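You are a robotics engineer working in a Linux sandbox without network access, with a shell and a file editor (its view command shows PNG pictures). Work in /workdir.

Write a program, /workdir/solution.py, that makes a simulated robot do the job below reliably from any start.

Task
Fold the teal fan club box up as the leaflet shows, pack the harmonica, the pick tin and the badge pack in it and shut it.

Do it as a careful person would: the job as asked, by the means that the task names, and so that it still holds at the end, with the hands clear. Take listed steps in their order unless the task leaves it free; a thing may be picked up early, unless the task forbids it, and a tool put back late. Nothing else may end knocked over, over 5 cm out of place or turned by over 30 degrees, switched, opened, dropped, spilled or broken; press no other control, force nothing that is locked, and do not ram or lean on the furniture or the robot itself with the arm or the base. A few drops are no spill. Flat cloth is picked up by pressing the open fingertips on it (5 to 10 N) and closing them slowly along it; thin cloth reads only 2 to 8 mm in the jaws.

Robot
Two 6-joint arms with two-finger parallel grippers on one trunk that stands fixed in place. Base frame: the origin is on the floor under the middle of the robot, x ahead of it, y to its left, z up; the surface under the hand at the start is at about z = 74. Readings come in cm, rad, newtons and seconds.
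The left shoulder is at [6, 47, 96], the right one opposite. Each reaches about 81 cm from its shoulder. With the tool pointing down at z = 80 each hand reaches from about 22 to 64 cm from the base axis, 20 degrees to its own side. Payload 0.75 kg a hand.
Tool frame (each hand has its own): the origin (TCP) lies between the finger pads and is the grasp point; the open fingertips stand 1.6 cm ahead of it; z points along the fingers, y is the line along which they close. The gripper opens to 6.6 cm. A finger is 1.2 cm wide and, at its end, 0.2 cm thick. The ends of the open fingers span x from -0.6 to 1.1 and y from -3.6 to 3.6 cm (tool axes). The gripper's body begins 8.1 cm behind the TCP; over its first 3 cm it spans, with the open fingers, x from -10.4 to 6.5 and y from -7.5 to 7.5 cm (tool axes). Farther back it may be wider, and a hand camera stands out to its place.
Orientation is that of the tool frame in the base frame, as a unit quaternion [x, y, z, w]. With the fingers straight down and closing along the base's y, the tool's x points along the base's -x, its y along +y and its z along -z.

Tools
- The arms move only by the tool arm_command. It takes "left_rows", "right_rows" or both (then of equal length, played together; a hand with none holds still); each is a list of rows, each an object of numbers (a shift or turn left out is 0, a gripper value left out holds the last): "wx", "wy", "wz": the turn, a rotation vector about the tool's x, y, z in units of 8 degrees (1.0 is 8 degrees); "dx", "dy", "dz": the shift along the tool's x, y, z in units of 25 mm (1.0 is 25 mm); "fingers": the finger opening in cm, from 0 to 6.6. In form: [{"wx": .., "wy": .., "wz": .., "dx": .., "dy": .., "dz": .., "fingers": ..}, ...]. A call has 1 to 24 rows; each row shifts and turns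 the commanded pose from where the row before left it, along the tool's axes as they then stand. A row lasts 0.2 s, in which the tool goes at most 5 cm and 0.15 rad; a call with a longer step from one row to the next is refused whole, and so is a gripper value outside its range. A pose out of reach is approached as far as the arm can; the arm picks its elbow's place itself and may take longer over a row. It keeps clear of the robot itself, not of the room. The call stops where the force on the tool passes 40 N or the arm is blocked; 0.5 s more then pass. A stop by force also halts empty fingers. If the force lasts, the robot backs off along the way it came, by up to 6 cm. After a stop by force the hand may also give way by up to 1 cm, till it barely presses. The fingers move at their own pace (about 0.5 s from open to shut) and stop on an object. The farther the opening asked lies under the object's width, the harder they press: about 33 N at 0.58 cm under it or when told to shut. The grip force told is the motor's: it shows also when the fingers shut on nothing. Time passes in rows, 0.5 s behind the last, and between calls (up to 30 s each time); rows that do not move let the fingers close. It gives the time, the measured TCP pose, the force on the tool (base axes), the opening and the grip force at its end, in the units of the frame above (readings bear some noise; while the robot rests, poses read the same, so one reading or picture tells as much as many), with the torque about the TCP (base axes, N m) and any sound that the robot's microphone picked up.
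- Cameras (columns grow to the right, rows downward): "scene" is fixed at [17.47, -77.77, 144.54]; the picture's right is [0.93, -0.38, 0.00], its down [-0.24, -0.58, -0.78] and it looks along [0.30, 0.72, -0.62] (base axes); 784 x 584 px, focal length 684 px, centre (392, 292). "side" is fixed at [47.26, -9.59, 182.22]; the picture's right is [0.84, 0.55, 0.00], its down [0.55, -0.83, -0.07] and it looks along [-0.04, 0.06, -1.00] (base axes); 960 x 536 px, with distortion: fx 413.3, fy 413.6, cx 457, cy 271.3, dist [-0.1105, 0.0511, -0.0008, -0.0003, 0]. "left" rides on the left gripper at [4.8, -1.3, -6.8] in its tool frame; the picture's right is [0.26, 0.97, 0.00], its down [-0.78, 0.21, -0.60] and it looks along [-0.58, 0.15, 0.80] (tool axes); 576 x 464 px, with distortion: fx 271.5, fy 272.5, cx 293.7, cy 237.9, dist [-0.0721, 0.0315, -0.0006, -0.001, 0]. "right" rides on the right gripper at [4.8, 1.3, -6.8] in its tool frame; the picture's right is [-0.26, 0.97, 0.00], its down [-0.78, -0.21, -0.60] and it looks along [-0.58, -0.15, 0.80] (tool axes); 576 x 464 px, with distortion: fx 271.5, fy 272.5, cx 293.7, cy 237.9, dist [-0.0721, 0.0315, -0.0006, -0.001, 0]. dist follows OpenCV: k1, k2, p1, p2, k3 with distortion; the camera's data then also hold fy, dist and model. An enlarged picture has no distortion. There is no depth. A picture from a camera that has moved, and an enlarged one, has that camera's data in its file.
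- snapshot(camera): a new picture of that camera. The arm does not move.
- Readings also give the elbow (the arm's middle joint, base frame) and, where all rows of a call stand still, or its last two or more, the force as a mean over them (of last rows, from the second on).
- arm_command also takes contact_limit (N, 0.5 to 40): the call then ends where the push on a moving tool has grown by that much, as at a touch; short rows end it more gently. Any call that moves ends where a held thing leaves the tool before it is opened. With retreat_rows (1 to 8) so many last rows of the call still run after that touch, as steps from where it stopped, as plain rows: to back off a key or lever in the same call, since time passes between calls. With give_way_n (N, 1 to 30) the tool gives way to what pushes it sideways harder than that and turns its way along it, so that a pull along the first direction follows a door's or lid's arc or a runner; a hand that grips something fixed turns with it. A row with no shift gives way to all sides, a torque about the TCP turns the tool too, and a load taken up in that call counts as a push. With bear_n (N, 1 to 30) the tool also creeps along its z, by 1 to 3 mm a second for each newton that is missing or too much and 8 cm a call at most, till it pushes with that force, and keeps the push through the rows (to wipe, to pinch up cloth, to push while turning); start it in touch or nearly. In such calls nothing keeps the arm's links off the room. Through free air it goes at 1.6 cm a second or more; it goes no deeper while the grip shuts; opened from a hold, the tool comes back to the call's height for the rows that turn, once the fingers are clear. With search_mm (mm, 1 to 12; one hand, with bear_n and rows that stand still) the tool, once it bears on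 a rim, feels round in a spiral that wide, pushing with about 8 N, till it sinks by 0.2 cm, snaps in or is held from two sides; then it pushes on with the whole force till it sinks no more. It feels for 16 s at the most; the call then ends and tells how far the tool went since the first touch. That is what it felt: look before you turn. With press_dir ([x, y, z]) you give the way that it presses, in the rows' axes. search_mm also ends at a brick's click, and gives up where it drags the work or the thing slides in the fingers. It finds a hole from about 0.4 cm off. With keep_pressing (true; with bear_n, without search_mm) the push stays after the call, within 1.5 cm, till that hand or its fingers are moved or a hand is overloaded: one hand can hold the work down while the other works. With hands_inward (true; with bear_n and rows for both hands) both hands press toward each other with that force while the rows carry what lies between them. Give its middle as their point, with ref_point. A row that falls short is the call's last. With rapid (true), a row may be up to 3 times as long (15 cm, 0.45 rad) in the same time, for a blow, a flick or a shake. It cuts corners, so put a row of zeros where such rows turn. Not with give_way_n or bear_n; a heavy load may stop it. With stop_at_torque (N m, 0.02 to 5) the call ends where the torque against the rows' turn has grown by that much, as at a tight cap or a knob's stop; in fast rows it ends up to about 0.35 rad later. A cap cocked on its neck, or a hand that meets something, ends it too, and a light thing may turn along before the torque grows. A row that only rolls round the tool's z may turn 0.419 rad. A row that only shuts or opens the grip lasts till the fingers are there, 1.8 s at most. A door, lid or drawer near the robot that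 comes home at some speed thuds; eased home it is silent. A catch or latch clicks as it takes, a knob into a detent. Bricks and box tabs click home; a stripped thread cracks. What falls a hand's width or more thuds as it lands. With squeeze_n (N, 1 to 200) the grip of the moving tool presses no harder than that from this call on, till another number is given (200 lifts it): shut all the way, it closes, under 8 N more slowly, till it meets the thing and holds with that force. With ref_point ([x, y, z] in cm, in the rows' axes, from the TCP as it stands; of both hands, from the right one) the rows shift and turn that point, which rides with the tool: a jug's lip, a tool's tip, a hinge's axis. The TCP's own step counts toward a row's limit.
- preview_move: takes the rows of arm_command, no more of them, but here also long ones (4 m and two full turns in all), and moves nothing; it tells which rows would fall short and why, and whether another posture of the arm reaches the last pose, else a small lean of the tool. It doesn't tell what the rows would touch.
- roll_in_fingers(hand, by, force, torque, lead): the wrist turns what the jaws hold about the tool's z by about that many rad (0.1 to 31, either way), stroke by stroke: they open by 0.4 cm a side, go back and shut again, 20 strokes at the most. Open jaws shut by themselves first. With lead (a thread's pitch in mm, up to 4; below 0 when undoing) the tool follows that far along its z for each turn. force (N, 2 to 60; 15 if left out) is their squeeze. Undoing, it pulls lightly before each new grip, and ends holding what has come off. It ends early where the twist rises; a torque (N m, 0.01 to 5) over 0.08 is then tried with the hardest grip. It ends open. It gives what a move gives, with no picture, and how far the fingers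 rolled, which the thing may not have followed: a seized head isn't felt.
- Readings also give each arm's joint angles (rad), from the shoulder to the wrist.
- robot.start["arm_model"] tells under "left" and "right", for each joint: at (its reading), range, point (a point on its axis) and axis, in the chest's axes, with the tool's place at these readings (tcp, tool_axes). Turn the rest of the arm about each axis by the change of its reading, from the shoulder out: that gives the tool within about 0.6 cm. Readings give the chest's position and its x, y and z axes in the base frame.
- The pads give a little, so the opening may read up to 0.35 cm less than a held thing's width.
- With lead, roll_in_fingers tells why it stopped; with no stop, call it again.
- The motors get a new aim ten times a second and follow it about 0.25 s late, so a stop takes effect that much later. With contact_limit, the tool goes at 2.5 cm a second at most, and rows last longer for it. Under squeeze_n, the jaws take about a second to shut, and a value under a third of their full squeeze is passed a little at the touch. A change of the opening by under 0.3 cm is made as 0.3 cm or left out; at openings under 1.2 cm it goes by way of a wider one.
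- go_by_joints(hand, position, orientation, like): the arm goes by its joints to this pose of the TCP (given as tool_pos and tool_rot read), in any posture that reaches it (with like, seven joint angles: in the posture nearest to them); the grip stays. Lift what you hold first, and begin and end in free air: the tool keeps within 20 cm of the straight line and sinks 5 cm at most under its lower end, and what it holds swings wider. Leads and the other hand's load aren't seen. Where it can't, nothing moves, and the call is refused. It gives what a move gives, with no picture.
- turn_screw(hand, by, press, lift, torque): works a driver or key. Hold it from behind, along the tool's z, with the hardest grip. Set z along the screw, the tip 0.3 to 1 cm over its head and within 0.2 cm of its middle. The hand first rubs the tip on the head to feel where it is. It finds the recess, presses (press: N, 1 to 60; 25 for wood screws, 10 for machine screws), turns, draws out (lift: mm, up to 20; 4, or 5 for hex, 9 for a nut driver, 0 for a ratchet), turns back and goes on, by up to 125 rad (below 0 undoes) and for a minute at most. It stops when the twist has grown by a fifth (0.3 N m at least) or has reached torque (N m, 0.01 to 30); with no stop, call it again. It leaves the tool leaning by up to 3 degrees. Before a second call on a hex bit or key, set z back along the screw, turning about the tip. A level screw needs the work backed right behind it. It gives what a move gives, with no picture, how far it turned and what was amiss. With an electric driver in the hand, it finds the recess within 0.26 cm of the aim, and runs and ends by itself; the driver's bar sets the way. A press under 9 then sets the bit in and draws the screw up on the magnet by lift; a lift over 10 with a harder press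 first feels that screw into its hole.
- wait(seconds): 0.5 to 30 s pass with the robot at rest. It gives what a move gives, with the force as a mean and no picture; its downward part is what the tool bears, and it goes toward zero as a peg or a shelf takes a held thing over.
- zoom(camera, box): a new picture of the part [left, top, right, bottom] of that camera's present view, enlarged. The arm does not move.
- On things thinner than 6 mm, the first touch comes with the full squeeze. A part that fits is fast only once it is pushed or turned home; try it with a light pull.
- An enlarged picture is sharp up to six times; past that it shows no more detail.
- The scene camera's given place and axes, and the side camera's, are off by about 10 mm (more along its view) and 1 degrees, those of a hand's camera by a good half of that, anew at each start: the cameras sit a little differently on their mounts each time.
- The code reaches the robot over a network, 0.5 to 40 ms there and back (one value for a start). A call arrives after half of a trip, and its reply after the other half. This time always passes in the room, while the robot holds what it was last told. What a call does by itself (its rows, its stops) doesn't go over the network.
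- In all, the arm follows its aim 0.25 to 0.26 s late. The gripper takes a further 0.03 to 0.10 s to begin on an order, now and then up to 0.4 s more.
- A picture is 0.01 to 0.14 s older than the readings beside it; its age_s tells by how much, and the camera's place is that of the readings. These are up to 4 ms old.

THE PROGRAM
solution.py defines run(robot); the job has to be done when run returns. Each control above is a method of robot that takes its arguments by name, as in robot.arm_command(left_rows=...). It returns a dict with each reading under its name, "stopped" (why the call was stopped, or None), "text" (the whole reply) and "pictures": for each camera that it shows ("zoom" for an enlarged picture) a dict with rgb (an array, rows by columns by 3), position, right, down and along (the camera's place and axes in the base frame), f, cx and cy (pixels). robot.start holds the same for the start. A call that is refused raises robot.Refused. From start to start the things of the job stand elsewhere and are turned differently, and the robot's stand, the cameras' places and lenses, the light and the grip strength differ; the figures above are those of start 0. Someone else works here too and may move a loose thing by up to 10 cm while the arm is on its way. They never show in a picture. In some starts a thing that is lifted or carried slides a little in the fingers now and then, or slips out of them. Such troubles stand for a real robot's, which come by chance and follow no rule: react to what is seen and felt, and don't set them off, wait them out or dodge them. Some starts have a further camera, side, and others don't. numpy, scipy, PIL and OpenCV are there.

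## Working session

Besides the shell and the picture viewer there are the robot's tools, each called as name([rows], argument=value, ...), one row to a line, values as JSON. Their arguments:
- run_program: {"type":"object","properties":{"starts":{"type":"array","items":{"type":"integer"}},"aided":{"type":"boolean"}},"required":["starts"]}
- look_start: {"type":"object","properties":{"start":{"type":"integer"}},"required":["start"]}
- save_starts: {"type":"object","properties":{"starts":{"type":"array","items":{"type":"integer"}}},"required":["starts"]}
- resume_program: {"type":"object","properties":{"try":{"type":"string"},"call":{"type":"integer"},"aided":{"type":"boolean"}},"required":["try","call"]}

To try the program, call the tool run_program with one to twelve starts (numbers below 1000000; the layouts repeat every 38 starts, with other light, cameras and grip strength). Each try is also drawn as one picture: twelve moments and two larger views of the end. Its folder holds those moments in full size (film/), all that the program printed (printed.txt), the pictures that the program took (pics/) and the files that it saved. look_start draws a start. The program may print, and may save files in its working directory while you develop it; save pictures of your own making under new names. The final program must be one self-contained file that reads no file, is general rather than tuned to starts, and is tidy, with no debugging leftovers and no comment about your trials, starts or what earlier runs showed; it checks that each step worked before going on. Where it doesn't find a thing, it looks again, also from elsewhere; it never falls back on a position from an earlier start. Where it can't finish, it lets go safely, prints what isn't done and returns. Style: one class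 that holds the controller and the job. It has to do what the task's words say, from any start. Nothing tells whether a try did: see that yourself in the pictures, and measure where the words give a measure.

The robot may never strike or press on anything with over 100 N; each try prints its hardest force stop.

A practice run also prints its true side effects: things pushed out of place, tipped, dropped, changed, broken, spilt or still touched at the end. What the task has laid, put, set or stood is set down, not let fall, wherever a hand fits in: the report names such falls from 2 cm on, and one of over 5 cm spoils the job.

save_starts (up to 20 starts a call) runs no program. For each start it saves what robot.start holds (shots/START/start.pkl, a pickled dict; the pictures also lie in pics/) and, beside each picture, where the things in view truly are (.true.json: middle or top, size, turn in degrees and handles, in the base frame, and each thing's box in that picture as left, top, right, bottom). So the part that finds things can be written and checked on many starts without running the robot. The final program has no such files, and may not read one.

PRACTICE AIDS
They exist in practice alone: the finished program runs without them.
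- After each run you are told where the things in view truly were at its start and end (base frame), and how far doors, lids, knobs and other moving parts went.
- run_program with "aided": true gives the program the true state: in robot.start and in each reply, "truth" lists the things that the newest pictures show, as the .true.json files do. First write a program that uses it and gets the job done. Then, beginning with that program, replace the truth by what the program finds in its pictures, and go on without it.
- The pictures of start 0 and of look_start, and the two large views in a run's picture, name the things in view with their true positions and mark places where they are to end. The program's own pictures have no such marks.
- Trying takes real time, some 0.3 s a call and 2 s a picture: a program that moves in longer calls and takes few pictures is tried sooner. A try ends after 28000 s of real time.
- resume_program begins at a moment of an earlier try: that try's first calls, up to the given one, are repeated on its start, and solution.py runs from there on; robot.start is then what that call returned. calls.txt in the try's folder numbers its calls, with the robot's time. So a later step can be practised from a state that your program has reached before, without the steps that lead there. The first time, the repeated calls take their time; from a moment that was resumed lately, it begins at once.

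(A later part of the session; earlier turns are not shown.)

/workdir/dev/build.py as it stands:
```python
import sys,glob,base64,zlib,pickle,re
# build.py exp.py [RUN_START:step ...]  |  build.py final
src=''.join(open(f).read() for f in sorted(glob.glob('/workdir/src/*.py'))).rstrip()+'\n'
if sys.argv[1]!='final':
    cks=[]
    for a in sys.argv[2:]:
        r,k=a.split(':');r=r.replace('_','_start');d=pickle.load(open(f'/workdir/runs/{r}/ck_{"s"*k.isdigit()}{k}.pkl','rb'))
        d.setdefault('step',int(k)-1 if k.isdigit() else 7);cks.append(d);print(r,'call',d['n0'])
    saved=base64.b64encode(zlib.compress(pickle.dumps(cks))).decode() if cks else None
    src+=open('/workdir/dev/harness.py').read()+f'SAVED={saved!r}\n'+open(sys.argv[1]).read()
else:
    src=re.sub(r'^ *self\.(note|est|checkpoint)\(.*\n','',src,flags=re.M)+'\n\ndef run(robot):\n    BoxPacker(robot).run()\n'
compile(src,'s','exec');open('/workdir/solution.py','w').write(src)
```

View /workdir/runs/082_start34/film.png

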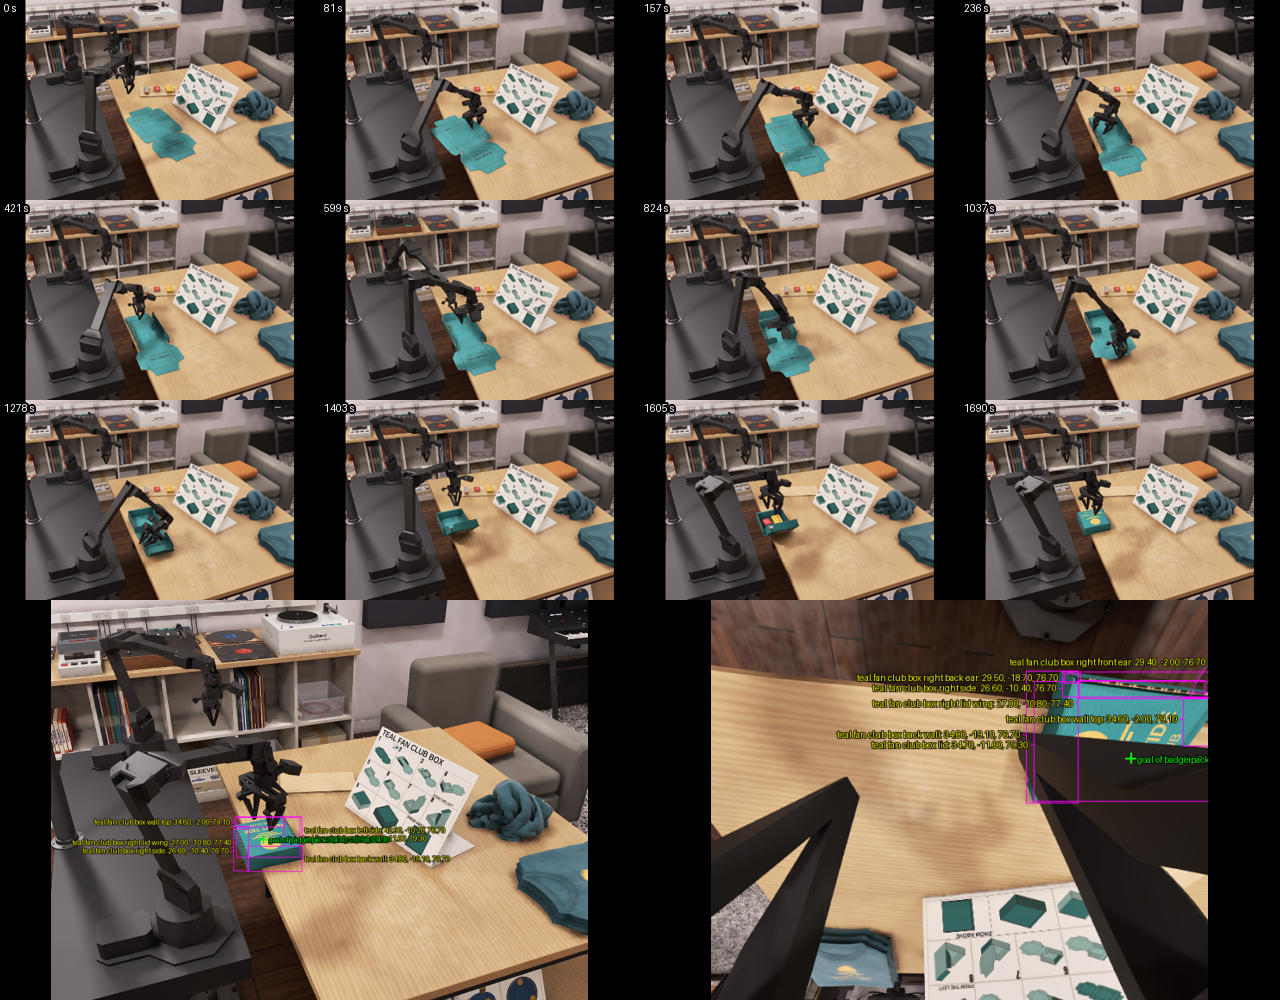

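```bash
cd /workdir && ls runs/079_start31 runs/082_start34; grep -H '^FINAL' runs/07[5-9]*/printed.txt runs/08*/printed.txt | sed -E "s/'//g; s/printed.txt:FINAL//; s/runs\///" | python3 -c "
import sys,re
for l in sys.stdin:
    d=dict(re.findall(r'([a-z][a-z ]*): (-?\d+)',l))
    if int(d['lid'])>70: print(l.split()[0],{k:d[k] for k in ('back','lid','flap','near wing','far wing')})
"
```

```text
runs/079_start31:
calls.txt
film
film.png
pics
printed.txt
solution.py

runs/082_start34:
calls.txt
ck_s1.pkl
ck_s10.pkl
ck_s11.pkl
ck_s12.pkl
ck_s13.pkl
ck_s14.pkl
ck_s15.pkl
ck_s16.pkl
ck_s2.pkl
ck_s3.pkl
ck_s4.pkl
ck_s5.pkl
ck_s6.pkl
ck_s7.pkl
ck_s8.pkl
ck_s9.pkl
ck_straight.pkl
film
film.png
log.pkl
pics
printed.txt
solution.py
075_start123/ {'back': '87', 'lid': '91', 'flap': '88', 'near wing': '91', 'far wing': '89'}
076_start126/ {'back': '87', 'lid': '90', 'flap': '89', 'near wing': '90', 'far wing': '94'}
076_start127/ {'back': '87', 'lid': '91', 'flap': '88', 'near wing': '91', 'far wing': '92'}
076_start128/ {'back': '87', 'lid': '92', 'flap': '88', 'near wing': '88', 'far wing': '93'}
076_start129/ {'back': '87', 'lid': '90', 'flap': '89', 'near wing': '88', 'far wing': '93'}
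076_start20/ {'back': '90', 'lid': '90', 'flap': '90', 'near wing': '90', 'far wing': '92'}
076_start21/ {'back': '87', 'lid': '90', 'flap': '89', 'near wing': '90', 'far wing': '90'}
076_start22/ {'back': '87', 'lid': '92', 'flap': '88', 'near wing': '90', 'far wing': '90'}
076_start23/ {'back': '90', 'lid': '90', 'flap': '90', 'near wing': '91', 'far wing': '89'}
076_start24/ {'back': '87', 'lid': '91', 'flap': '88', 'near wing': '91', 'far wing': '92'}
076_start25/ {'back': '87', 'lid': '92', 'flap': '88', 'near wing': '91', 'far wing': '90'}
076_start27/ {'back': '87', 'lid': '92', 'flap': '88', 'near wing': '91', 'far wing': '92'}
077_start102/ {'back': '87', 'lid': '91', 'flap': '88', 'near wing': '90', 'far wing': '91'}
077_start164/ {'back': '87', 'lid': '91', 'flap': '88', 'near wing': '92', 'far wing': '93'}
077_start58/ {'back': '87', 'lid': '90', 'flap': '89', 'near wing': '90', 'far wing': '92'}
077_start59/ {'back': '87', 'lid': '92', 'flap': '88', 'near wing': '94', 'far wing': '90'}
077_start61/ {'back': '87', 'lid': '91', 'flap': '88', 'near wing': '92', 'far wing': '92'}
077_start62/ {'back': '88', 'lid': '92', 'flap': '88', 'near wing': '89', 'far wing': '90'}
077_start63/ {'back': '87', 'lid': '91', 'flap': '88', 'near wing': '89', 'far wing': '95'}
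077_start64/ {'back': '87', 'lid': '91', 'flap': '88', 'near wing': '92', 'far wing': '89'}
077_start65/ {'back': '87', 'lid': '91', 'flap': '88', 'near wing': '91', 'far wing': '93'}
077_start94/ {'back': '87', 'lid': '90', 'flap': '89', 'near wing': '91', 'far wing': '93'}
077_start96/ {'back': '87', 'lid': '92', 'flap': '88', 'near wing': '90', 'far wing': '90'}
078_start152/ {'back': '87', 'lid': '90', 'flap': '89', 'near wing': '91', 'far wing': '93'}
078_start153/ {'back': '87', 'lid': '91', 'flap': '88', 'near wing': '89', 'far wing': '90'}
078_start154/ {'back': '87', 'lid': '91', 'flap': '88', 'near wing': '91', 'far wing': '92'}
078_start155/ {'back': '87', 'lid': '89', 'flap': '90', 'near wing': '91', 'far wing': '93'}
078_start157/ {'back': '87', 'lid': '91', 'flap': '88', 'near wing': '93', 'far wing': '93'}
078_start158/ {'back': '87', 'lid': '90', 'flap': '89', 'near wing': '88', 'far wing': '91'}
078_start159/ {'back': '87', 'lid': '90', 'flap': '89', 'near wing': '90', 'far wing': '91'}
078_start160/ {'back': '87', 'lid': '91', 'flap': '88', 'near wing': '90', 'far wing': '92'}
078_start162/ {'back': '87', 'lid': '91', 'flap': '88', 'near wing': '88', 'far wing': '92'}
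078_start163/ {'back': '87', 'lid': '92', 'flap': '88', 'near wing': '90', 'far wing': '90'}
078_start167/ {'back': '87', 'lid': '90', 'flap': '89', 'near wing': '92', 'far wing': '90'}
078_start98/ {'back': '87', 'lid': '89', 'flap': '90', 'near wing': '88', 'far wing': '88'}
082_start110/ {'back': '87', 'lid': '92', 'flap': '88', 'near wing': '90', 'far wing': '93'}
082_start29/ {'back': '87', 'lid': '90', 'flap': '89', 'near wing': '90', 'far wing': '88'}
082_start34/ {'back': '87', 'lid': '91', 'flap': '88', 'near wing': '90', 'far wing': '92'}
082_start37/ {'back': '87', 'lid': '91', 'flap': '88', 'near wing': '91', 'far wing': '90'}
082_start72/ {'back': '87', 'lid': '90', 'flap': '89', 'near wing': '92', 'far wing': '91'}
082_start75/ {'back': '87', 'lid': '91', 'flap': '88', 'near wing': '91', 'far wing': '92'}
```

```bash
cd /workdir && python3 dev/build.py final && wc -l solution.py && python3 -m pyflakes solution.py 2>&1 | head; python3 - <<'E'
import ast,re
s=open('/workdir/solution.py').read()
t=ast.parse(s)
defs=[n.name for n in ast.walk(t) if isinstance(n,ast.FunctionDef)]+[x.id for n in t.body if isinstance(n,ast.Assign) for tg in n.targets for x in ast.walk(tg) if isinstance(x,ast.Name)]
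print('unused',[d for d in defs if len(re.findall(r'\b'+d+r'\b',s))<2])
print([l for l in s.split('\n') if re.search(r'note\(|\.est\(|checkpoint|open\(|truth|pickle|print\(',l)])
print(max(map(len,s.split('\n'))))
E
tail -8 solution.py
```

```text
1896 solution.py
python3.13: No module named pyflakes
unused ['__init__']
['                print(f"{title}: {hitch}")', '            print("Not done:", "; ".join(step[0] for step in steps))', '            print("The hands could not be parked:", trouble)']
134
        try:
            self.withdraw()
        except (Trouble, self.robot.Refused) as trouble:
            print("The hands could not be parked:", trouble)


def run(robot):
    BoxPacker(robot).run()
```

run_program(starts=[140,141,142,143,144,145,146,147,148,149,150,151], aided=false)

```text
start 140: the program ran to its end; ended at 1519 s after 893 calls; force stops 1, the hardest at 44 N; side effects: none; picture: runs/083_start140/film.png
truly, at the start (base frame, cm): teal fan club box middle [43.8, -6.3, 74.1], turned 179.0 degrees; harmonica middle [41.4, 26.0, 75.8], turned -117.0 degrees; teal fan club box inside top [43.8, -6.5, 74.3], turned 179.0 degrees; pick tin middle [48.5, 22.4, 75.8], turned -117.0 degrees; badge pack middle [57.0, 18.2, 75.9], turned -117.0 degrees; teal fan club box right side middle [33.2, -6.1, 74.1], turned to -0.0 degrees (shut 90.0, open 0.0); teal fan club box right back ear middle [33.0, -17.2, 74.1], turned to 0.0 degrees (shut 90.0, open 0.0); picking board middle [49.9, 21.8, 74.4], turned -117.0 degrees; teal fan club box back wall middle [43.6, -17.5, 74.1], turned to -0.0 degrees (shut 90.0, open 0.0); teal fan club box inner wall middle [44.1, 10.5, 74.1], turned to 0.0 degrees (shut 90.0, open 0.0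); teal fan club box right front ear middle [33.4, 5.1, 74.1], turned to -0.0 degrees (shut 90.0, open 0.0); teal fan club box wall top middle [44.1, 7.7, 74.1], turned to -0.0 degrees (shut 90.0, open 0.0); teal fan club box right lid wing middle [33.8, -28.3, 74.1], turned to 0.0 degrees (shut 90.0, open 0.0); teal fan club box front wall middle [44.0, 4.9, 74.1], turned to -0.0 degrees (shut 90.0, open 0.0); teal fan club box lid middle [43.5, -28.1, 74.1], turned to 0.0 degrees (shut 90.0, open 0.0); teal fan club box left side middle [54.5, -6.5, 74.1], turned to -0.0 degrees (shut 90.0, open 0.0)
truly, at the end (base frame, cm): teal fan club box middle [35.8, -9.7, 74.1], turned 179.0 degrees; harmonica middle [34.9, -14.9, 75.2], turned -1.0 degrees; teal fan club box inside top [35.8, -9.9, 74.3], turned 179.0 degrees; pick tin middle [32.7, -8.0, 75.2], turned -90.0 degrees; badge pack middle [39.2, -8.1, 75.3], turned 89.0 degrees; teal fan club box right back ear middle [30.2, -17.9, 76.7], turned to 89.4 degrees (shut 90.0, open 0.0); teal fan club box back wall middle [35.6, -18.5, 76.7], turned to 87.2 degrees (shut 90.0, open 0.0); teal fan club box left back ear middle [41.0, -18.1, 76.7], turned to 89.4 degrees (shut 90.0, open 0.0); teal fan club box lid middle [35.8, -10.4, 79.6], turned to 89.5 degrees (shut 90.0, open 0.0); teal fan club box right lid wing middle [28.0, -9.8, 77.7], turned to 87.7 degrees (shut 90.0, open 0.0); teal fan club box right side middle [27.6, -9.5, 76.7], turned to 89.2 degrees (shut 90.0, open 0.0); teal fan club box left lid wing middle [43.4, -10.1, 77.7], turned to 93.6 degrees (shut 90.0, open 0.0); picking board middle [49.9, 21.7, 74.4], turned -117.0 degrees; teal fan club box left side middle [44.0, -9.8, 76.7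], turned to 89.2 degrees (shut 90.0, open 0.0); teal fan club box lid flap middle [35.9, -2.2, 78.0], turned to 89.4 degrees (shut 90.0, open 0.0); teal fan club box wall top middle [36.0, -1.3, 79.2], turned to 89.2 degrees (shut 90.0, open 0.0)
truly, parts that move: teal fan club box right side turns from 90 (shut) to 0 (open) degrees: -0 at the start, -0 to 140 on the way, 89.2 at the end; teal fan club box right back ear turns from 90 (shut) to 0 (open) degrees: 0 at the start, -11.2 to 138.3 on the way, 89.4 at the end; teal fan club box back wall turns from 90 (shut) to 0 (open) degrees: -0 at the start, -0.6 to 90.5 on the way, 87.2 at the end; teal fan club box inner wall turns from 90 (shut) to 0 (open) degrees: 0 at the start, -0.1 to 124.1 on the way, 90 at the end; teal fan club box right front ear turns from 90 (shut) to 0 (open) degrees: -0 at the start, -11.2 to 136.6 on the way, 89.6 at the end; teal fan club box wall top turns from 90 (shut) to 0 (open) degrees: -0 at the start, -3.9 to 94 on the way, 89.2 at the end; teal fan club box right lid wing turns from 90 (shut) to 0 (open) degrees: 0 at the start, 0 to 146.6 on the way, 87.7 at the end; teal fan club box front wall turns from 90 (shut) to 0 (open) degrees: -0 at the start, -1.9 to 96.4 on the way, 89.4 at the end

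start 141: the program ran to its end; ended at 1525 s after 890 calls; force stops 1, the hardest at 50 N; side effects: none; picture: runs/083_start141/film.png
truly, at the start (base frame, cm): teal fan club box middle [29.1, -14.2, 74.1], turned -180.0 degrees; harmonica middle [32.1, 18.8, 75.8], turned -40.0 degrees; teal fan club box inside top [29.1, -14.3, 74.3], turned -180.0 degrees; pick tin middle [37.2, 24.9, 75.8], turned -40.0 degrees; badge pack middle [43.3, 32.2, 75.9], turned -40.0 degrees; teal fan club box left front ear middle [39.7, -2.9, 74.1], turned to -0.0 degrees (shut 90.0, open 0.0); teal fan club box front wall middle [29.0, -3.0, 74.1], turned to -0.0 degrees (shut 90.0, open 0.0); teal fan club box wall top middle [29.0, -0.1, 74.1], turned to -0.0 degrees (shut 90.0, open 0.0); teal fan club box inner wall middle [29.0, 2.7, 74.1], turned to 0.0 degrees (shut 90.0, open 0.0); teal fan club box left side middle [39.8, -14.1, 74.1], turned to -0.0 degrees (shut 90.0, open 0.0); picking board middle [38.1, 26.1, 74.4], turned -40.0 degrees; teal fan club box right front ear middle [18.4, -2.9, 74.1], turned to -0.0 degrees (shut 90.0, open 0.0); teal fan club box right side middle [18.4, -14.2, 74.1], turned to -0.0 degrees (shut 90.0, open 0.0); teal fan club box left back ear middle [39.8, -25.2, 74.1], turned to 0.0 degrees (shut 90.0, open 0.0); teal fan club box back wall middle [29.1, -25.3, 74.1], turned to -0.0 degrees (shut 90.0, open 0.0); teal fan club box right back ear middle [18.5, -25.3, 74.1], turned to 0.0 degrees (shut 90.0, open 0.0)
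truly, at the end (base frame, cm): teal fan club box middle [35.1, -9.6, 74.1], turned -180.0 degrees; harmonica middle [34.8, -14.9, 75.2], turned -180.0 degrees; teal fan club box inside top [35.1, -9.8, 74.3], turned -180.0 degrees; pick tin middle [31.9, -7.7, 75.2], turned 94.0 degrees; badge pack middle [38.4, -7.4, 75.3], turned -90.0 degrees; teal fan club box right back ear middle [29.7, -18.0, 76.7], turned to 89.4 degrees (shut 90.0, open 0.0); teal fan club box back wall middle [35.1, -18.4, 76.7], turned to 87.2 degrees (shut 90.0, open 0.0); picking board middle [38.2, 26.1, 74.4], turned -40.0 degrees; teal fan club box left back ear middle [40.5, -17.9, 76.7], turned to 89.4 degrees (shut 90.0, open 0.0); teal fan club box lid middle [35.1, -10.3, 79.6], turned to 89.6 degrees (shut 90.0, open 0.0); teal fan club box right lid wing middle [27.3, -10.0, 77.7], turned to 87.7 degrees (shut 90.0, open 0.0); teal fan club box right side middle [26.9, -9.6, 76.7], turned to 89.3 degrees (shut 90.0, open 0.0); teal fan club box left lid wing middle [42.8, -9.9, 77.7], turned to 90.1 degrees (shut 90.0, open 0.0); teal fan club box left side middle [43.3, -9.5, 76.7], turned to 89.3 degrees (shut 90.0, open 0.0); teal fan club box lid flap middle [35.0, -2.1, 78.0], turned to 89.3 degrees (shut 90.0, open 0.0); teal fan club box wall top middle [35.0, -1.2, 79.2], turned to 89.3 degrees (shut 90.0, open 0.0)
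truly, parts that move: teal fan club box left front ear turns from 90 (shut) to 0 (open) degrees: -0 at the start, -25.5 to 137.9 on the way, 89.6 at the end; teal fan club box front wall turns from 90 (shut) to 0 (open) degrees: -0 at the start, -1.6 to 94 on the way, 89.4 at the end; teal fan club box wall top turns from 90 (shut) to 0 (open) degrees: -0 at the start, -3.6 to 93.9 on the way, 89.3 at the end; teal fan club box inner wall turns from 90 (shut) to 0 (open) degrees: 0 at the start, -0.1 to 123.8 on the way, 89.9 at the end; teal fan club box left side turns from 90 (shut) to 0 (open) degrees: -0 at the start, -0.1 to 145.4 on the way, 89.3 at the end; teal fan club box right front ear turns from 90 (shut) to 0 (open) degrees: -0 at the start, -9.5 to 130.3 on the way, 89.6 at the end; teal fan club box right side turns from 90 (shut) to 0 (open) degrees: -0 at the start, -0 to 139.1 on the way, 89.3 at the end; teal fan club box left back ear turns from 90 (shut) to 0 (open) degrees: 0 at the start, -25.5 to 138.2 on the way, 89.4 at the end

start 142: the program ran to its end; ended at 1461 s after 862 calls; force stops 2, the hardest at 41 N; side effects: none; picture: runs/083_start142/film.png
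truly, at the start (base frame, cm): teal fan club box middle [33.6, -19.4, 74.1], turned -160.0 degrees; harmonica middle [30.6, 12.8, 75.8], turned -27.0 degrees; teal fan club box inside top [33.7, -19.6, 74.3], turned -160.0 degrees; pick tin middle [34.2, 20.0, 75.8], turned -27.0 degrees; badge pack middle [38.5, 28.4, 75.9], turned -27.0 degrees; picking board middle [34.9, 21.3, 74.4], turned -27.0 degrees; teal fan club box left side middle [43.6, -15.8, 74.1], turned to -0.0 degrees (shut 90.0, open 0.0); teal fan club box back wall middle [37.4, -29.9, 74.1], turned to -0.0 degrees (shut 90.0, open 0.0); teal fan club box left back ear middle [47.4, -26.2, 74.1], turned to 0.0 degrees (shut 90.0, open 0.0); teal fan club box front wall middle [29.8, -8.9, 74.1], turned to -0.0 degrees (shut 90.0, open 0.0); teal fan club box right side middle [23.6, -23.1, 74.1], turned to -0.0 degrees (shut 90.0, open 0.0); teal fan club box left front ear middle [39.8, -5.2, 74.1], turned to -0.0 degrees (shut 90.0, open 0.0); teal fan club box wall top middle [28.8, -6.2, 74.1], turned to -0.0 degrees (shut 90.0, open 0.0); teal fan club box right back ear middle [27.4, -33.5, 74.1], turned to 0.0 degrees (shut 90.0, open 0.0); teal fan club box inner wall middle [27.9, -3.6, 74.1], turned to 0.0 degrees (shut 90.0, open 0.0); teal fan club box right front ear middle [19.8, -12.5, 74.1], turned to -0.0 degrees (shut 90.0, open 0.0)
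truly, at the end (base frame, cm): teal fan club box middle [35.2, -9.6, 74.1], turned -180.0 degrees; harmonica middle [34.9, -14.6, 75.2], turned -179.0 degrees; teal fan club box inside top [35.2, -9.8, 74.3], turned -180.0 degrees; pick tin middle [32.1, -7.7, 75.2], turned 92.0 degrees; badge pack middle [38.4, -7.1, 75.3], turned 90.0 degrees; teal fan club box right back ear middle [29.8, -17.9, 76.7], turned to 89.4 degrees (shut 90.0, open 0.0); teal fan club box back wall middle [35.2, -18.4, 76.7], turned to 87.4 degrees (shut 90.0, open 0.0); picking board middle [34.9, 21.3, 74.4], turned -27.0 degrees; teal fan club box left back ear middle [40.6, -17.9, 76.7], turned to 89.4 degrees (shut 90.0, open 0.0); teal fan club box lid middle [35.2, -10.3, 79.2], turned to 91.9 degrees (shut 90.0, open 0.0); teal fan club box right lid wing middle [27.5, -10.0, 77.3], turned to 90.6 degrees (shut 90.0, open 0.0); teal fan club box right side middle [27.0, -9.6, 76.7], turned to 89.4 degrees (shut 90.0, open 0.0); teal fan club box left lid wing middle [42.9, -9.9, 77.3], turned to 90.4 degrees (shut 90.0, open 0.0); teal fan club box left side middle [43.4, -9.6, 76.7], turned to 89.4 degrees (shut 90.0, open 0.0); teal fan club box wall top middle [35.2, -1.2, 79.2], turned to 90.3 degrees (shut 90.0, open 0.0); teal fan club box lid flap middle [35.2, -2.1, 77.3], turned to 87.7 degrees (shut 90.0, open 0.0)
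truly, parts that move: teal fan club box left side turns from 90 (shut) to 0 (open) degrees: -0 at the start, -0 to 142.5 on the way, 89.4 at the end; teal fan club box back wall turns from 90 (shut) to 0 (open) degrees: -0 at the start, -1.1 to 90.5 on the way, 87.4 at the end; teal fan club box left back ear turns from 90 (shut) to 0 (open) degrees: 0 at the start, -17.5 to 142.7 on the way, 89.4 at the end; teal fan club box front wall turns from 90 (shut) to 0 (open) degrees: -0 at the start, -3.1 to 94.7 on the way, 89.4 at the end; teal fan club box right side turns from 90 (shut) to 0 (open) degrees: -0 at the start, -0 to 144.2 on the way, 89.4 at the end; teal fan club box left front ear turns from 90 (shut) to 0 (open) degrees: -0 at the start, -17.5 to 139.9 on the way, 89.6 at the end; teal fan club box wall top turns from 90 (shut) to 0 (open) degrees: -0 at the start, -5.2 to 94.5 on the way, 90.3 at the end; teal fan club box right back ear turns from 90 (shut) to 0 (open) degrees: 0 at the start, -22.3 to 136.1 on the way, 89.4 at the end

start 143: the program ran to its end; ended at 1615 s after 956 calls; force stops 4, the hardest at 45 N; side effects: none; picture: runs/083_start143/film.png
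truly, at the start (base frame, cm): teal fan club box middle [46.7, -24.7, 74.1], turned -157.0 degrees; harmonica middle [60.4, 24.2, 75.8], turned 174.0 degrees; teal fan club box inside top [46.7, -24.9, 74.3], turned -157.0 degrees; pick tin middle [59.6, 16.2, 75.8], turned 174.0 degrees; badge pack middle [58.7, 6.8, 75.9], turned 174.0 degrees; teal fan club box right front ear middle [32.5, -18.5, 74.1], turned to -0.0 degrees (shut 90.0, open 0.0); teal fan club box wall top middle [41.2, -11.8, 74.1], turned to -0.0 degrees (shut 90.0, open 0.0); teal fan club box inner wall middle [40.1, -9.2, 74.1], turned to 0.0 degrees (shut 90.0, open 0.0); teal fan club box front wall middle [42.3, -14.4, 74.1], turned to -0.0 degrees (shut 90.0, open 0.0); teal fan club box right side middle [36.8, -28.9, 74.1], turned to -0.0 degrees (shut 90.0, open 0.0); teal fan club box left front ear middle [52.1, -10.2, 74.1], turned to -0.0 degrees (shut 90.0, open 0.0); teal fan club box left side middle [56.5, -20.5, 74.1], turned to -0.0 degrees (shut 90.0, open 0.0); teal fan club box right back ear middle [41.2, -39.1, 74.1], turned to 0.0 degrees (shut 90.0, open 0.0); teal fan club box back wall middle [51.0, -35.0, 74.1], turned to -0.0 degrees (shut 90.0, open 0.0); teal fan club box left back ear middle [60.8, -30.8, 74.1], turned to 0.0 degrees (shut 90.0, open 0.0)
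truly, at the end (base frame, cm): teal fan club box middle [35.4, -9.6, 74.1], turned 178.0 degrees; harmonica middle [34.7, -14.6, 75.2], turned 178.0 degrees; teal fan club box inside top [35.4, -9.8, 74.3], turned 178.0 degrees; pick tin middle [32.2, -7.7, 75.2], turned 91.0 degrees; badge pack middle [38.8, -7.5, 75.3], turned 90.0 degrees; teal fan club box right back ear middle [29.8, -17.8, 76.7], turned to 89.4 degrees (shut 90.0, open 0.0); teal fan club box back wall middle [35.2, -18.4, 76.7], turned to 87.3 degrees (shut 90.0, open 0.0); teal fan club box left back ear middle [40.6, -18.1, 76.7], turned to 89.4 degrees (shut 90.0, open 0.0); teal fan club box lid middle [35.4, -10.4, 79.4], turned to 90.8 degrees (shut 90.0, open 0.0); teal fan club box right lid wing middle [27.7, -9.8, 77.5], turned to 88.9 degrees (shut 90.0, open 0.0); teal fan club box right side middle [27.2, -9.4, 76.7], turned to 89.3 degrees (shut 90.0, open 0.0); teal fan club box left lid wing middle [43.0, -10.2, 77.5], turned to 92.7 degrees (shut 90.0, open 0.0); teal fan club box left side middle [43.6, -9.8, 76.7], turned to 89.3 degrees (shut 90.0, open 0.0); teal fan club box wall top middle [35.6, -1.3, 79.2], turned to 89.7 degrees (shut 90.0, open 0.0); teal fan club box lid flap middle [35.6, -2.1, 77.6], turned to 88.5 degrees (shut 90.0, open 0.0); teal fan club box inner wall middle [35.6, -1.7, 76.7], turned to 89.5 degrees (shut 90.0, open 0.0)
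truly, parts that move: teal fan club box right front ear turns from 90 (shut) to 0 (open) degrees: -0 at the start, -13.7 to 139.1 on the way, 89.6 at the end; teal fan club box wall top turns from 90 (shut) to 0 (open) degrees: -0 at the start, -4.6 to 93.9 on the way, 89.7 at the end; teal fan club box inner wall turns from 90 (shut) to 0 (open) degrees: 0 at the start, -0.1 to 126.9 on the way, 89.5 at the end; teal fan club box front wall turns from 90 (shut) to 0 (open) degrees: -0 at the start, -2.9 to 95 on the way, 89.4 at the end; teal fan club box right side turns from 90 (shut) to 0 (open) degrees: -0 at the start, -0 to 141.1 on the way, 89.3 at the end; teal fan club box left front ear turns from 90 (shut) to 0 (open) degrees: -0 at the start, -27.9 to 139.9 on the way, 89.6 at the end; teal fan club box left side turns from 90 (shut) to 0 (open) degrees: -0 at the start, -0 to 146.9 on the way, 89.3 at the end; teal fan club box right back ear turns from 90 (shut) to 0 (open) degrees: 0 at the start, -13.6 to 139.2 on the way, 89.4 at the end

start 144: the program ran to its end; ended at 1785 s after 1099 calls; force stops 4, the hardest at 47 N; side effects: none; picture: runs/083_start144/film.png
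truly, at the start (base frame, cm): teal fan club box middle [30.2, -8.5, 74.2], turned -153.0 degrees; harmonica middle [44.0, 38.3, 75.8], turned 168.0 degrees; teal fan club box inside top [30.2, -8.7, 74.3], turned -153.0 degrees; pick tin middle [42.3, 30.4, 75.8], turned 168.0 degrees; badge pack middle [40.4, 21.1, 75.9], turned 168.0 degrees; teal fan club box front wall middle [25.2, 1.5, 74.2], turned to -0.0 degrees (shut 90.0, open 0.0); teal fan club box wall top middle [23.9, 4.0, 74.2], turned to -0.0 degrees (shut 90.0, open 0.0); teal fan club box left side middle [39.7, -3.7, 74.2], turned to -0.0 degrees (shut 90.0, open 0.0); teal fan club box right side middle [20.6, -13.3, 74.2], turned to -0.0 degrees (shut 90.0, open 0.0); teal fan club box left front ear middle [34.6, 6.3, 74.2], turned to -0.0 degrees (shut 90.0, open 0.0); teal fan club box inner wall middle [22.6, 6.5, 74.2], turned to 0.0 degrees (shut 90.0, open 0.0); teal fan club box right front ear middle [15.6, -3.2, 74.2], turned to -0.0 degrees (shut 90.0, open 0.0); teal fan club box back wall middle [35.2, -18.5, 74.2], turned to -0.1 degrees (shut 90.0, open 0.0); teal fan club box left back ear middle [44.7, -13.7, 74.2], turned to -0.0 degrees (shut 90.0, open 0.0); teal fan club box right back ear middle [25.6, -23.2, 74.2], turned to -0.0 degrees (shut 90.0, open 0.0); teal fan club box lid middle [39.9, -28.0, 74.1], turned to 0.1 degrees (shut 90.0, open 0.0)
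truly, at the end (base frame, cm): teal fan club box middle [35.3, -9.9, 74.1], turned 178.0 degrees; harmonica middle [34.7, -15.0, 75.2], turned -1.0 degrees; teal fan club box inside top [35.3, -10.0, 74.3], turned 178.0 degrees; pick tin middle [32.0, -7.9, 75.2], turned 90.0 degrees; badge pack middle [38.4, -8.0, 75.3], turned 88.0 degrees; teal fan club box right back ear middle [29.6, -18.0, 76.7], turned to 89.4 degrees (shut 90.0, open 0.0); teal fan club box back wall middle [34.9, -18.6, 76.7], turned to 87.4 degrees (shut 90.0, open 0.0); teal fan club box left back ear middle [40.3, -18.4, 76.7], turned to 89.4 degrees (shut 90.0, open 0.0); picking board middle [42.0, 29.0, 74.4], turned 168.0 degrees; teal fan club box lid middle [35.2, -10.6, 79.3], turned to 91.4 degrees (shut 90.0, open 0.0); teal fan club box right lid wing middle [27.6, -9.9, 77.4], turned to 90.6 degrees (shut 90.0, open 0.0); teal fan club box right side middle [27.1, -9.5, 76.7], turned to 89.5 degrees (shut 90.0, open 0.0); teal fan club box left lid wing middle [42.9, -10.5, 77.4], turned to 90.5 degrees (shut 90.0, open 0.0); teal fan club box left side middle [43.4, -10.2, 76.7], turned to 89.5 degrees (shut 90.0, open 0.0); teal fan club box wall top middle [35.6, -1.5, 79.1], turned to 91.3 degrees (shut 90.0, open 0.0); teal fan club box lid flap middle [35.6, -2.4, 77.5], turned to 88.1 degrees (shut 90.0, open 0.0)
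truly, parts that move: teal fan club box front wall turns from 90 (shut) to 0 (open) degrees: -0 at the start, -3.2 to 93 on the way, 89.4 at the end; teal fan club box wall top turns from 90 (shut) to 0 (open) degrees: -0 at the start, -3.8 to 94.7 on the way, 91.3 at the end; teal fan club box left side turns from 90 (shut) to 0 (open) degrees: -0 at the start, -0 to 141.6 on the way, 89.5 at the end; teal fan club box right side turns from 90 (shut) to 0 (open) degrees: -0 at the start, -0 to 146.7 on the way, 89.5 at the end; teal fan club box left front ear turns from 90 (shut) to 0 (open) degrees: -0 at the start, -14.7 to 139.4 on the way, 89.6 at the end; teal fan club box inner wall turns from 90 (shut) to 0 (open) degrees: 0 at the start, -0.1 to 123.6 on the way, 87.9 at the end; teal fan club box right front ear turns from 90 (shut) to 0 (open) degrees: -0 at the start, -27.9 to 138.4 on the way, 89.6 at the end; teal fan club box back wall turns from 90 (shut) to 0 (open) degrees: -0.1 at the start, -1.6 to 90.5 on the way, 87.4 at the end

start 145: the program ran to its end; ended at 1543 s after 886 calls; force stops 3, the hardest at 45 N; side effects: none; picture: runs/083_start145/film.png
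truly, at the start (base frame, cm): teal fan club box middle [34.4, -14.6, 74.1], turned -174.0 degrees; harmonica middle [46.4, 13.4, 75.8], turned 38.0 degrees; teal fan club box inside top [34.4, -14.8, 74.3], turned -174.0 degrees; pick tin middle [41.5, 19.8, 75.8], turned 38.0 degrees; badge pack middle [35.7, 27.3, 75.9], turned 38.0 degrees; picking board middle [40.6, 21.0, 74.4], turned 38.0 degrees; teal fan club box front wall middle [33.2, -3.5, 74.1], turned to -0.0 degrees (shut 90.0, open 0.0); teal fan club box wall top middle [33.0, -0.7, 74.1], turned to -0.0 degrees (shut 90.0, open 0.0); teal fan club box inner wall middle [32.7, 2.1, 74.1], turned to 0.0 degrees (shut 90.0, open 0.0); teal fan club box right side middle [23.8, -15.7, 74.1], turned to 0.0 degrees (shut 90.0, open 0.0); teal fan club box right front ear middle [22.6, -4.5, 74.1], turned to -0.0 degrees (shut 90.0, open 0.0); teal fan club box left side middle [45.0, -13.5, 74.1], turned to -0.0 degrees (shut 90.0, open 0.0); teal fan club box left front ear middle [43.8, -2.3, 74.1], turned to -0.0 degrees (shut 90.0, open 0.0); teal fan club box back wall middle [35.6, -25.7, 74.1], turned to -0.0 degrees (shut 90.0, open 0.0); teal fan club box right back ear middle [25.0, -26.8, 74.1], turned to 0.0 degrees (shut 90.0, open 0.0); teal fan club box left back ear middle [46.2, -24.5, 74.1], turned to 0.0 degrees (shut 90.0, open 0.0)
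truly, at the end (base frame, cm): teal fan club box middle [34.9, -10.5, 74.1], turned 177.0 degrees; harmonica middle [34.1, -15.7, 75.2], turned -3.0 degrees; teal fan club box inside top [34.9, -10.7, 74.3], turned 177.0 degrees; pick tin middle [31.8, -8.6, 75.2], turned -90.0 degrees; badge pack middle [38.4, -8.5, 75.3], turned 87.0 degrees; teal fan club box right back ear middle [29.1, -18.6, 76.7], turned to 89.4 degrees (shut 90.0, open 0.0); teal fan club box back wall middle [34.5, -19.3, 76.7], turned to 87.3 degrees (shut 90.0, open 0.0); teal fan club box left back ear middle [39.9, -19.1, 76.7], turned to 89.4 degrees (shut 90.0, open 0.0); picking board middle [40.6, 20.9, 74.4], turned 38.0 degrees; teal fan club box lid middle [34.9, -11.3, 79.5], turned to 90.3 degrees (shut 90.0, open 0.0); teal fan club box right lid wing middle [27.3, -10.5, 77.6], turned to 93.3 degrees (shut 90.0, open 0.0); teal fan club box right side middle [26.7, -10.1, 76.7], turned to 89.2 degrees (shut 90.0, open 0.0); teal fan club box left lid wing middle [42.5, -11.2, 77.6], turned to 91.5 degrees (shut 90.0, open 0.0); teal fan club box left side middle [43.1, -10.9, 76.7], turned to 89.2 degrees (shut 90.0, open 0.0); teal fan club box wall top middle [35.3, -2.2, 79.2], turned to 89.4 degrees (shut 90.0, open 0.0); teal fan club box lid flap middle [35.2, -3.0, 77.8], turned to 88.9 degrees (shut 90.0, open 0.0)
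truly, parts that move: teal fan club box front wall turns from 90 (shut) to 0 (open) degrees: -0 at the start, -2.6 to 98.1 on the way, 89.4 at the end; teal fan club box wall top turns from 90 (shut) to 0 (open) degrees: -0 at the start, -3.2 to 94.1 on the way, 89.4 at the end; teal fan club box inner wall turns from 90 (shut) to 0 (open) degrees: 0 at the start, -0.1 to 122.1 on the way, 89.8 at the end; teal fan club box right side turns from 90 (shut) to 0 (open) degrees: 0 at the start, 0 to 138.9 on the way, 89.2 at the end; teal fan club box right front ear turns from 90 (shut) to 0 (open) degrees: -0 at the start, -9.1 to 142.1 on the way, 89.6 at the end; teal fan club box left side turns from 90 (shut) to 0 (open) degrees: -0 at the start, -0 to 141.4 on the way, 89.2 at the end; teal fan club box left front ear turns from 90 (shut) to 0 (open) degrees: -0 at the start, -14.2 to 141.8 on the way, 89.6 at the end; teal fan club box back wall turns from 90 (shut) to 0 (open) degrees: -0 at the start, -0.6 to 90.5 on the way, 87.3 at the end

start 146: the program ran to its end; ended at 1520 s after 874 calls; force stops 2, the hardest at 40 N; side effects: none; picture: runs/083_start146/film.png
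truly, at the start (base frame, cm): teal fan club box middle [43.4, -14.7, 74.1], turned 175.0 degrees; harmonica middle [61.9, 29.6, 75.8], turned 119.0 degrees; teal fan club box inside top [43.4, -14.8, 74.3], turned 175.0 degrees; pick tin middle [54.9, 25.7, 75.8], turned 119.0 degrees; badge pack middle [46.6, 21.0, 75.9], turned 119.0 degrees; teal fan club box right front ear middle [33.8, -2.5, 74.1], turned to -0.0 degrees (shut 90.0, open 0.0); teal fan club box right side middle [32.8, -13.7, 74.1], turned to -0.0 degrees (shut 90.0, open 0.0); teal fan club box front wall middle [44.4, -3.5, 74.1], turned to -0.0 degrees (shut 90.0, open 0.0); teal fan club box wall top middle [44.6, -0.7, 74.1], turned to -0.0 degrees (shut 90.0, open 0.0); teal fan club box right back ear middle [31.8, -24.8, 74.1], turned to 0.0 degrees (shut 90.0, open 0.0); teal fan club box inner wall middle [44.9, 2.1, 74.1], turned to 0.0 degrees (shut 90.0, open 0.0); teal fan club box back wall middle [42.4, -25.8, 74.1], turned to -0.0 degrees (shut 90.0, open 0.0); picking board middle [53.6, 24.9, 74.4], turned 119.0 degrees; teal fan club box left front ear middle [55.0, -4.4, 74.1], turned to -0.0 degrees (shut 90.0, open 0.0); teal fan club box left side middle [54.0, -15.6, 74.1], turned to -0.0 degrees (shut 90.0, open 0.0); teal fan club box right lid wing middle [31.8, -35.9, 74.1], turned to 0.0 degrees (shut 90.0, open 0.0)
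truly, at the end (base frame, cm): teal fan club box middle [36.4, -9.5, 74.1], turned 180.0 degrees; harmonica middle [35.9, -14.2, 75.2], turned 180.0 degrees; teal fan club box inside top [36.4, -9.6, 74.3], turned 180.0 degrees; pick tin middle [33.1, -7.6, 75.2], turned 92.0 degrees; badge pack middle [39.7, -7.3, 75.3], turned 90.0 degrees; teal fan club box right back ear middle [31.0, -17.8, 76.7], turned to 89.6 degrees (shut 90.0, open 0.0); teal fan club box back wall middle [36.4, -18.1, 76.7], turned to 90.0 degrees (shut 90.0, open 0.0); teal fan club box left back ear middle [41.8, -17.8, 76.7], turned to 89.6 degrees (shut 90.0, open 0.0); teal fan club box lid middle [36.4, -10.0, 79.1], turned to 90.4 degrees (shut 90.0, open 0.0); teal fan club box right lid wing middle [28.7, -9.6, 77.1], turned to 90.4 degrees (shut 90.0, open 0.0); teal fan club box right side middle [28.2, -9.4, 76.7], turned to 89.2 degrees (shut 90.0, open 0.0); teal fan club box left lid wing middle [44.0, -9.7, 77.2], turned to 93.6 degrees (shut 90.0, open 0.0); teal fan club box left side middle [44.6, -9.5, 76.7], turned to 89.2 degrees (shut 90.0, open 0.0); picking board middle [53.6, 24.9, 74.4], turned 119.0 degrees; teal fan club box wall top middle [36.5, -1.1, 79.2], turned to 89.3 degrees (shut 90.0, open 0.0); teal fan club box lid flap middle [36.5, -1.8, 77.0], turned to 89.8 degrees (shut 90.0, open 0.0)
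truly, parts that move: teal fan club box right front ear turns from 90 (shut) to 0 (open) degrees: -0 at the start, -14.4 to 135.1 on the way, 89.6 at the end; teal fan club box right side turns from 90 (shut) to 0 (open) degrees: -0 at the start, -0 to 141.5 on the way, 89.2 at the end; teal fan club box front wall turns from 90 (shut) to 0 (open) degrees: -0 at the start, -3.3 to 94.6 on the way, 89.4 at the end; teal fan club box wall top turns from 90 (shut) to 0 (open) degrees: -0 at the start, -3.9 to 93.9 on the way, 89.3 at the end; teal fan club box right back ear turns from 90 (shut) to 0 (open) degrees: 0 at the start, -14.4 to 136.5 on the way, 89.6 at the end; teal fan club box inner wall turns from 90 (shut) to 0 (open) degrees: 0 at the start, -0.2 to 123.1 on the way, 89.9 at the end; teal fan club box back wall turns from 90 (shut) to 0 (open) degrees: -0 at the start, -1.4 to 90.5 on the way, 90 at the end; teal fan club box left front ear turns from 90 (shut) to 0 (open) degrees: -0 at the start, -18.3 to 141.9 on the way, 89.6 at the end

start 147: the program ran to its end; ended at 1520 s after 884 calls; force stops 1, the hardest at 40 N; side effects: none; picture: runs/083_start147/film.png
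truly, at the start (base frame, cm): teal fan club box middle [46.7, -17.3, 74.1], turned 157.0 degrees; harmonica middle [49.5, 12.1, 75.8], turned -23.0 degrees; teal fan club box inside top [46.6, -17.5, 74.3], turned 157.0 degrees; pick tin middle [52.6, 19.5, 75.8], turned -23.0 degrees; badge pack middle [56.2, 28.3, 75.9], turned -23.0 degrees; teal fan club box right side middle [36.9, -13.2, 74.1], turned to -0.0 degrees (shut 90.0, open 0.0); teal fan club box right back ear middle [32.6, -23.5, 74.1], turned to 0.0 degrees (shut 90.0, open 0.0); teal fan club box back wall middle [42.4, -27.6, 74.1], turned to -0.0 degrees (shut 90.0, open 0.0); teal fan club box right front ear middle [41.2, -2.8, 74.1], turned to -0.0 degrees (shut 90.0, open 0.0); teal fan club box front wall middle [51.0, -7.0, 74.1], turned to -0.0 degrees (shut 90.0, open 0.0); teal fan club box right lid wing middle [29.2, -34.0, 74.1], turned to 0.0 degrees (shut 90.0, open 0.0); teal fan club box left side middle [56.5, -21.5, 74.1], turned to -0.0 degrees (shut 90.0, open 0.0); teal fan club box wall top middle [52.1, -4.4, 74.1], turned to -0.0 degrees (shut 90.0, open 0.0); teal fan club box lid middle [38.2, -37.5, 74.1], turned to 0.0 degrees (shut 90.0, open 0.0); teal fan club box left back ear middle [52.2, -31.7, 74.1], turned to 0.0 degrees (shut 90.0, open 0.0); teal fan club box inner wall middle [53.2, -1.8, 74.1], turned to 0.0 degrees (shut 90.0, open 0.0)
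truly, at the end (base frame, cm): teal fan club box middle [35.7, -10.3, 74.1], turned 179.0 degrees; harmonica middle [34.9, -16.0, 75.2], turned 1.0 degrees; teal fan club box inside top [35.7, -10.5, 74.3], turned 179.0 degrees; pick tin middle [32.4, -8.5, 75.2], turned -87.0 degrees; badge pack middle [38.9, -8.2, 75.3], turned -91.0 degrees; teal fan club box right back ear middle [30.2, -18.6, 76.7], turned to 89.4 degrees (shut 90.0, open 0.0); teal fan club box back wall middle [35.6, -19.1, 76.7], turned to 87.4 degrees (shut 90.0, open 0.0); teal fan club box left back ear middle [41.0, -18.8, 76.7], turned to 89.4 degrees (shut 90.0, open 0.0); teal fan club box lid middle [35.7, -11.1, 79.3], turned to 91.5 degrees (shut 90.0, open 0.0); teal fan club box right lid wing middle [28.1, -10.6, 77.4], turned to 91.0 degrees (shut 90.0, open 0.0); teal fan club box right side middle [27.6, -10.2, 76.7], turned to 89.4 degrees (shut 90.0, open 0.0); teal fan club box left lid wing middle [43.4, -10.8, 77.4], turned to 91.2 degrees (shut 90.0, open 0.0); teal fan club box left side middle [43.9, -10.5, 76.7], turned to 89.4 degrees (shut 90.0, open 0.0); picking board middle [53.1, 20.9, 74.4], turned -23.0 degrees; teal fan club box wall top middle [35.9, -2.0, 79.2], turned to 90.5 degrees (shut 90.0, open 0.0); teal fan club box lid flap middle [35.9, -2.8, 77.4], turned to 88.0 degrees (shut 90.0, open 0.0)
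truly, parts that move: teal fan club box right side turns from 90 (shut) to 0 (open) degrees: -0 at the start, -0 to 143.5 on the way, 89.4 at the end; teal fan club box right back ear turns from 90 (shut) to 0 (open) degrees: 0 at the start, -20.5 to 138.7 on the way, 89.4 at the end; teal fan club box back wall turns from 90 (shut) to 0 (open) degrees: -0 at the start, -1.3 to 90.5 on the way, 87.4 at the end; teal fan club box right front ear turns from 90 (shut) to 0 (open) degrees: -0 at the start, -20.5 to 139.8 on the way, 89.6 at the end; teal fan club box front wall turns from 90 (shut) to 0 (open) degrees: -0 at the start, -1.7 to 93.7 on the way, 89.4 at the end; teal fan club box right lid wing turns from 90 (shut) to 0 (open) degrees: 0 at the start, 0 to 153.4 on the way, 91 at the end; teal fan club box left side turns from 90 (shut) to 0 (open) degrees: -0 at the start, -0 to 145.6 on the way, 89.4 at the end; teal fan club box wall top turns from 90 (shut) to 0 (open) degrees: -0 at the start, -3.8 to 94.1 on the way, 90.5 at the end

start 148: the program ran to its end; ended at 1786 s after 1070 calls; force stops 1, the hardest at 40 N; side effects: none; picture: runs/083_start148/film.png
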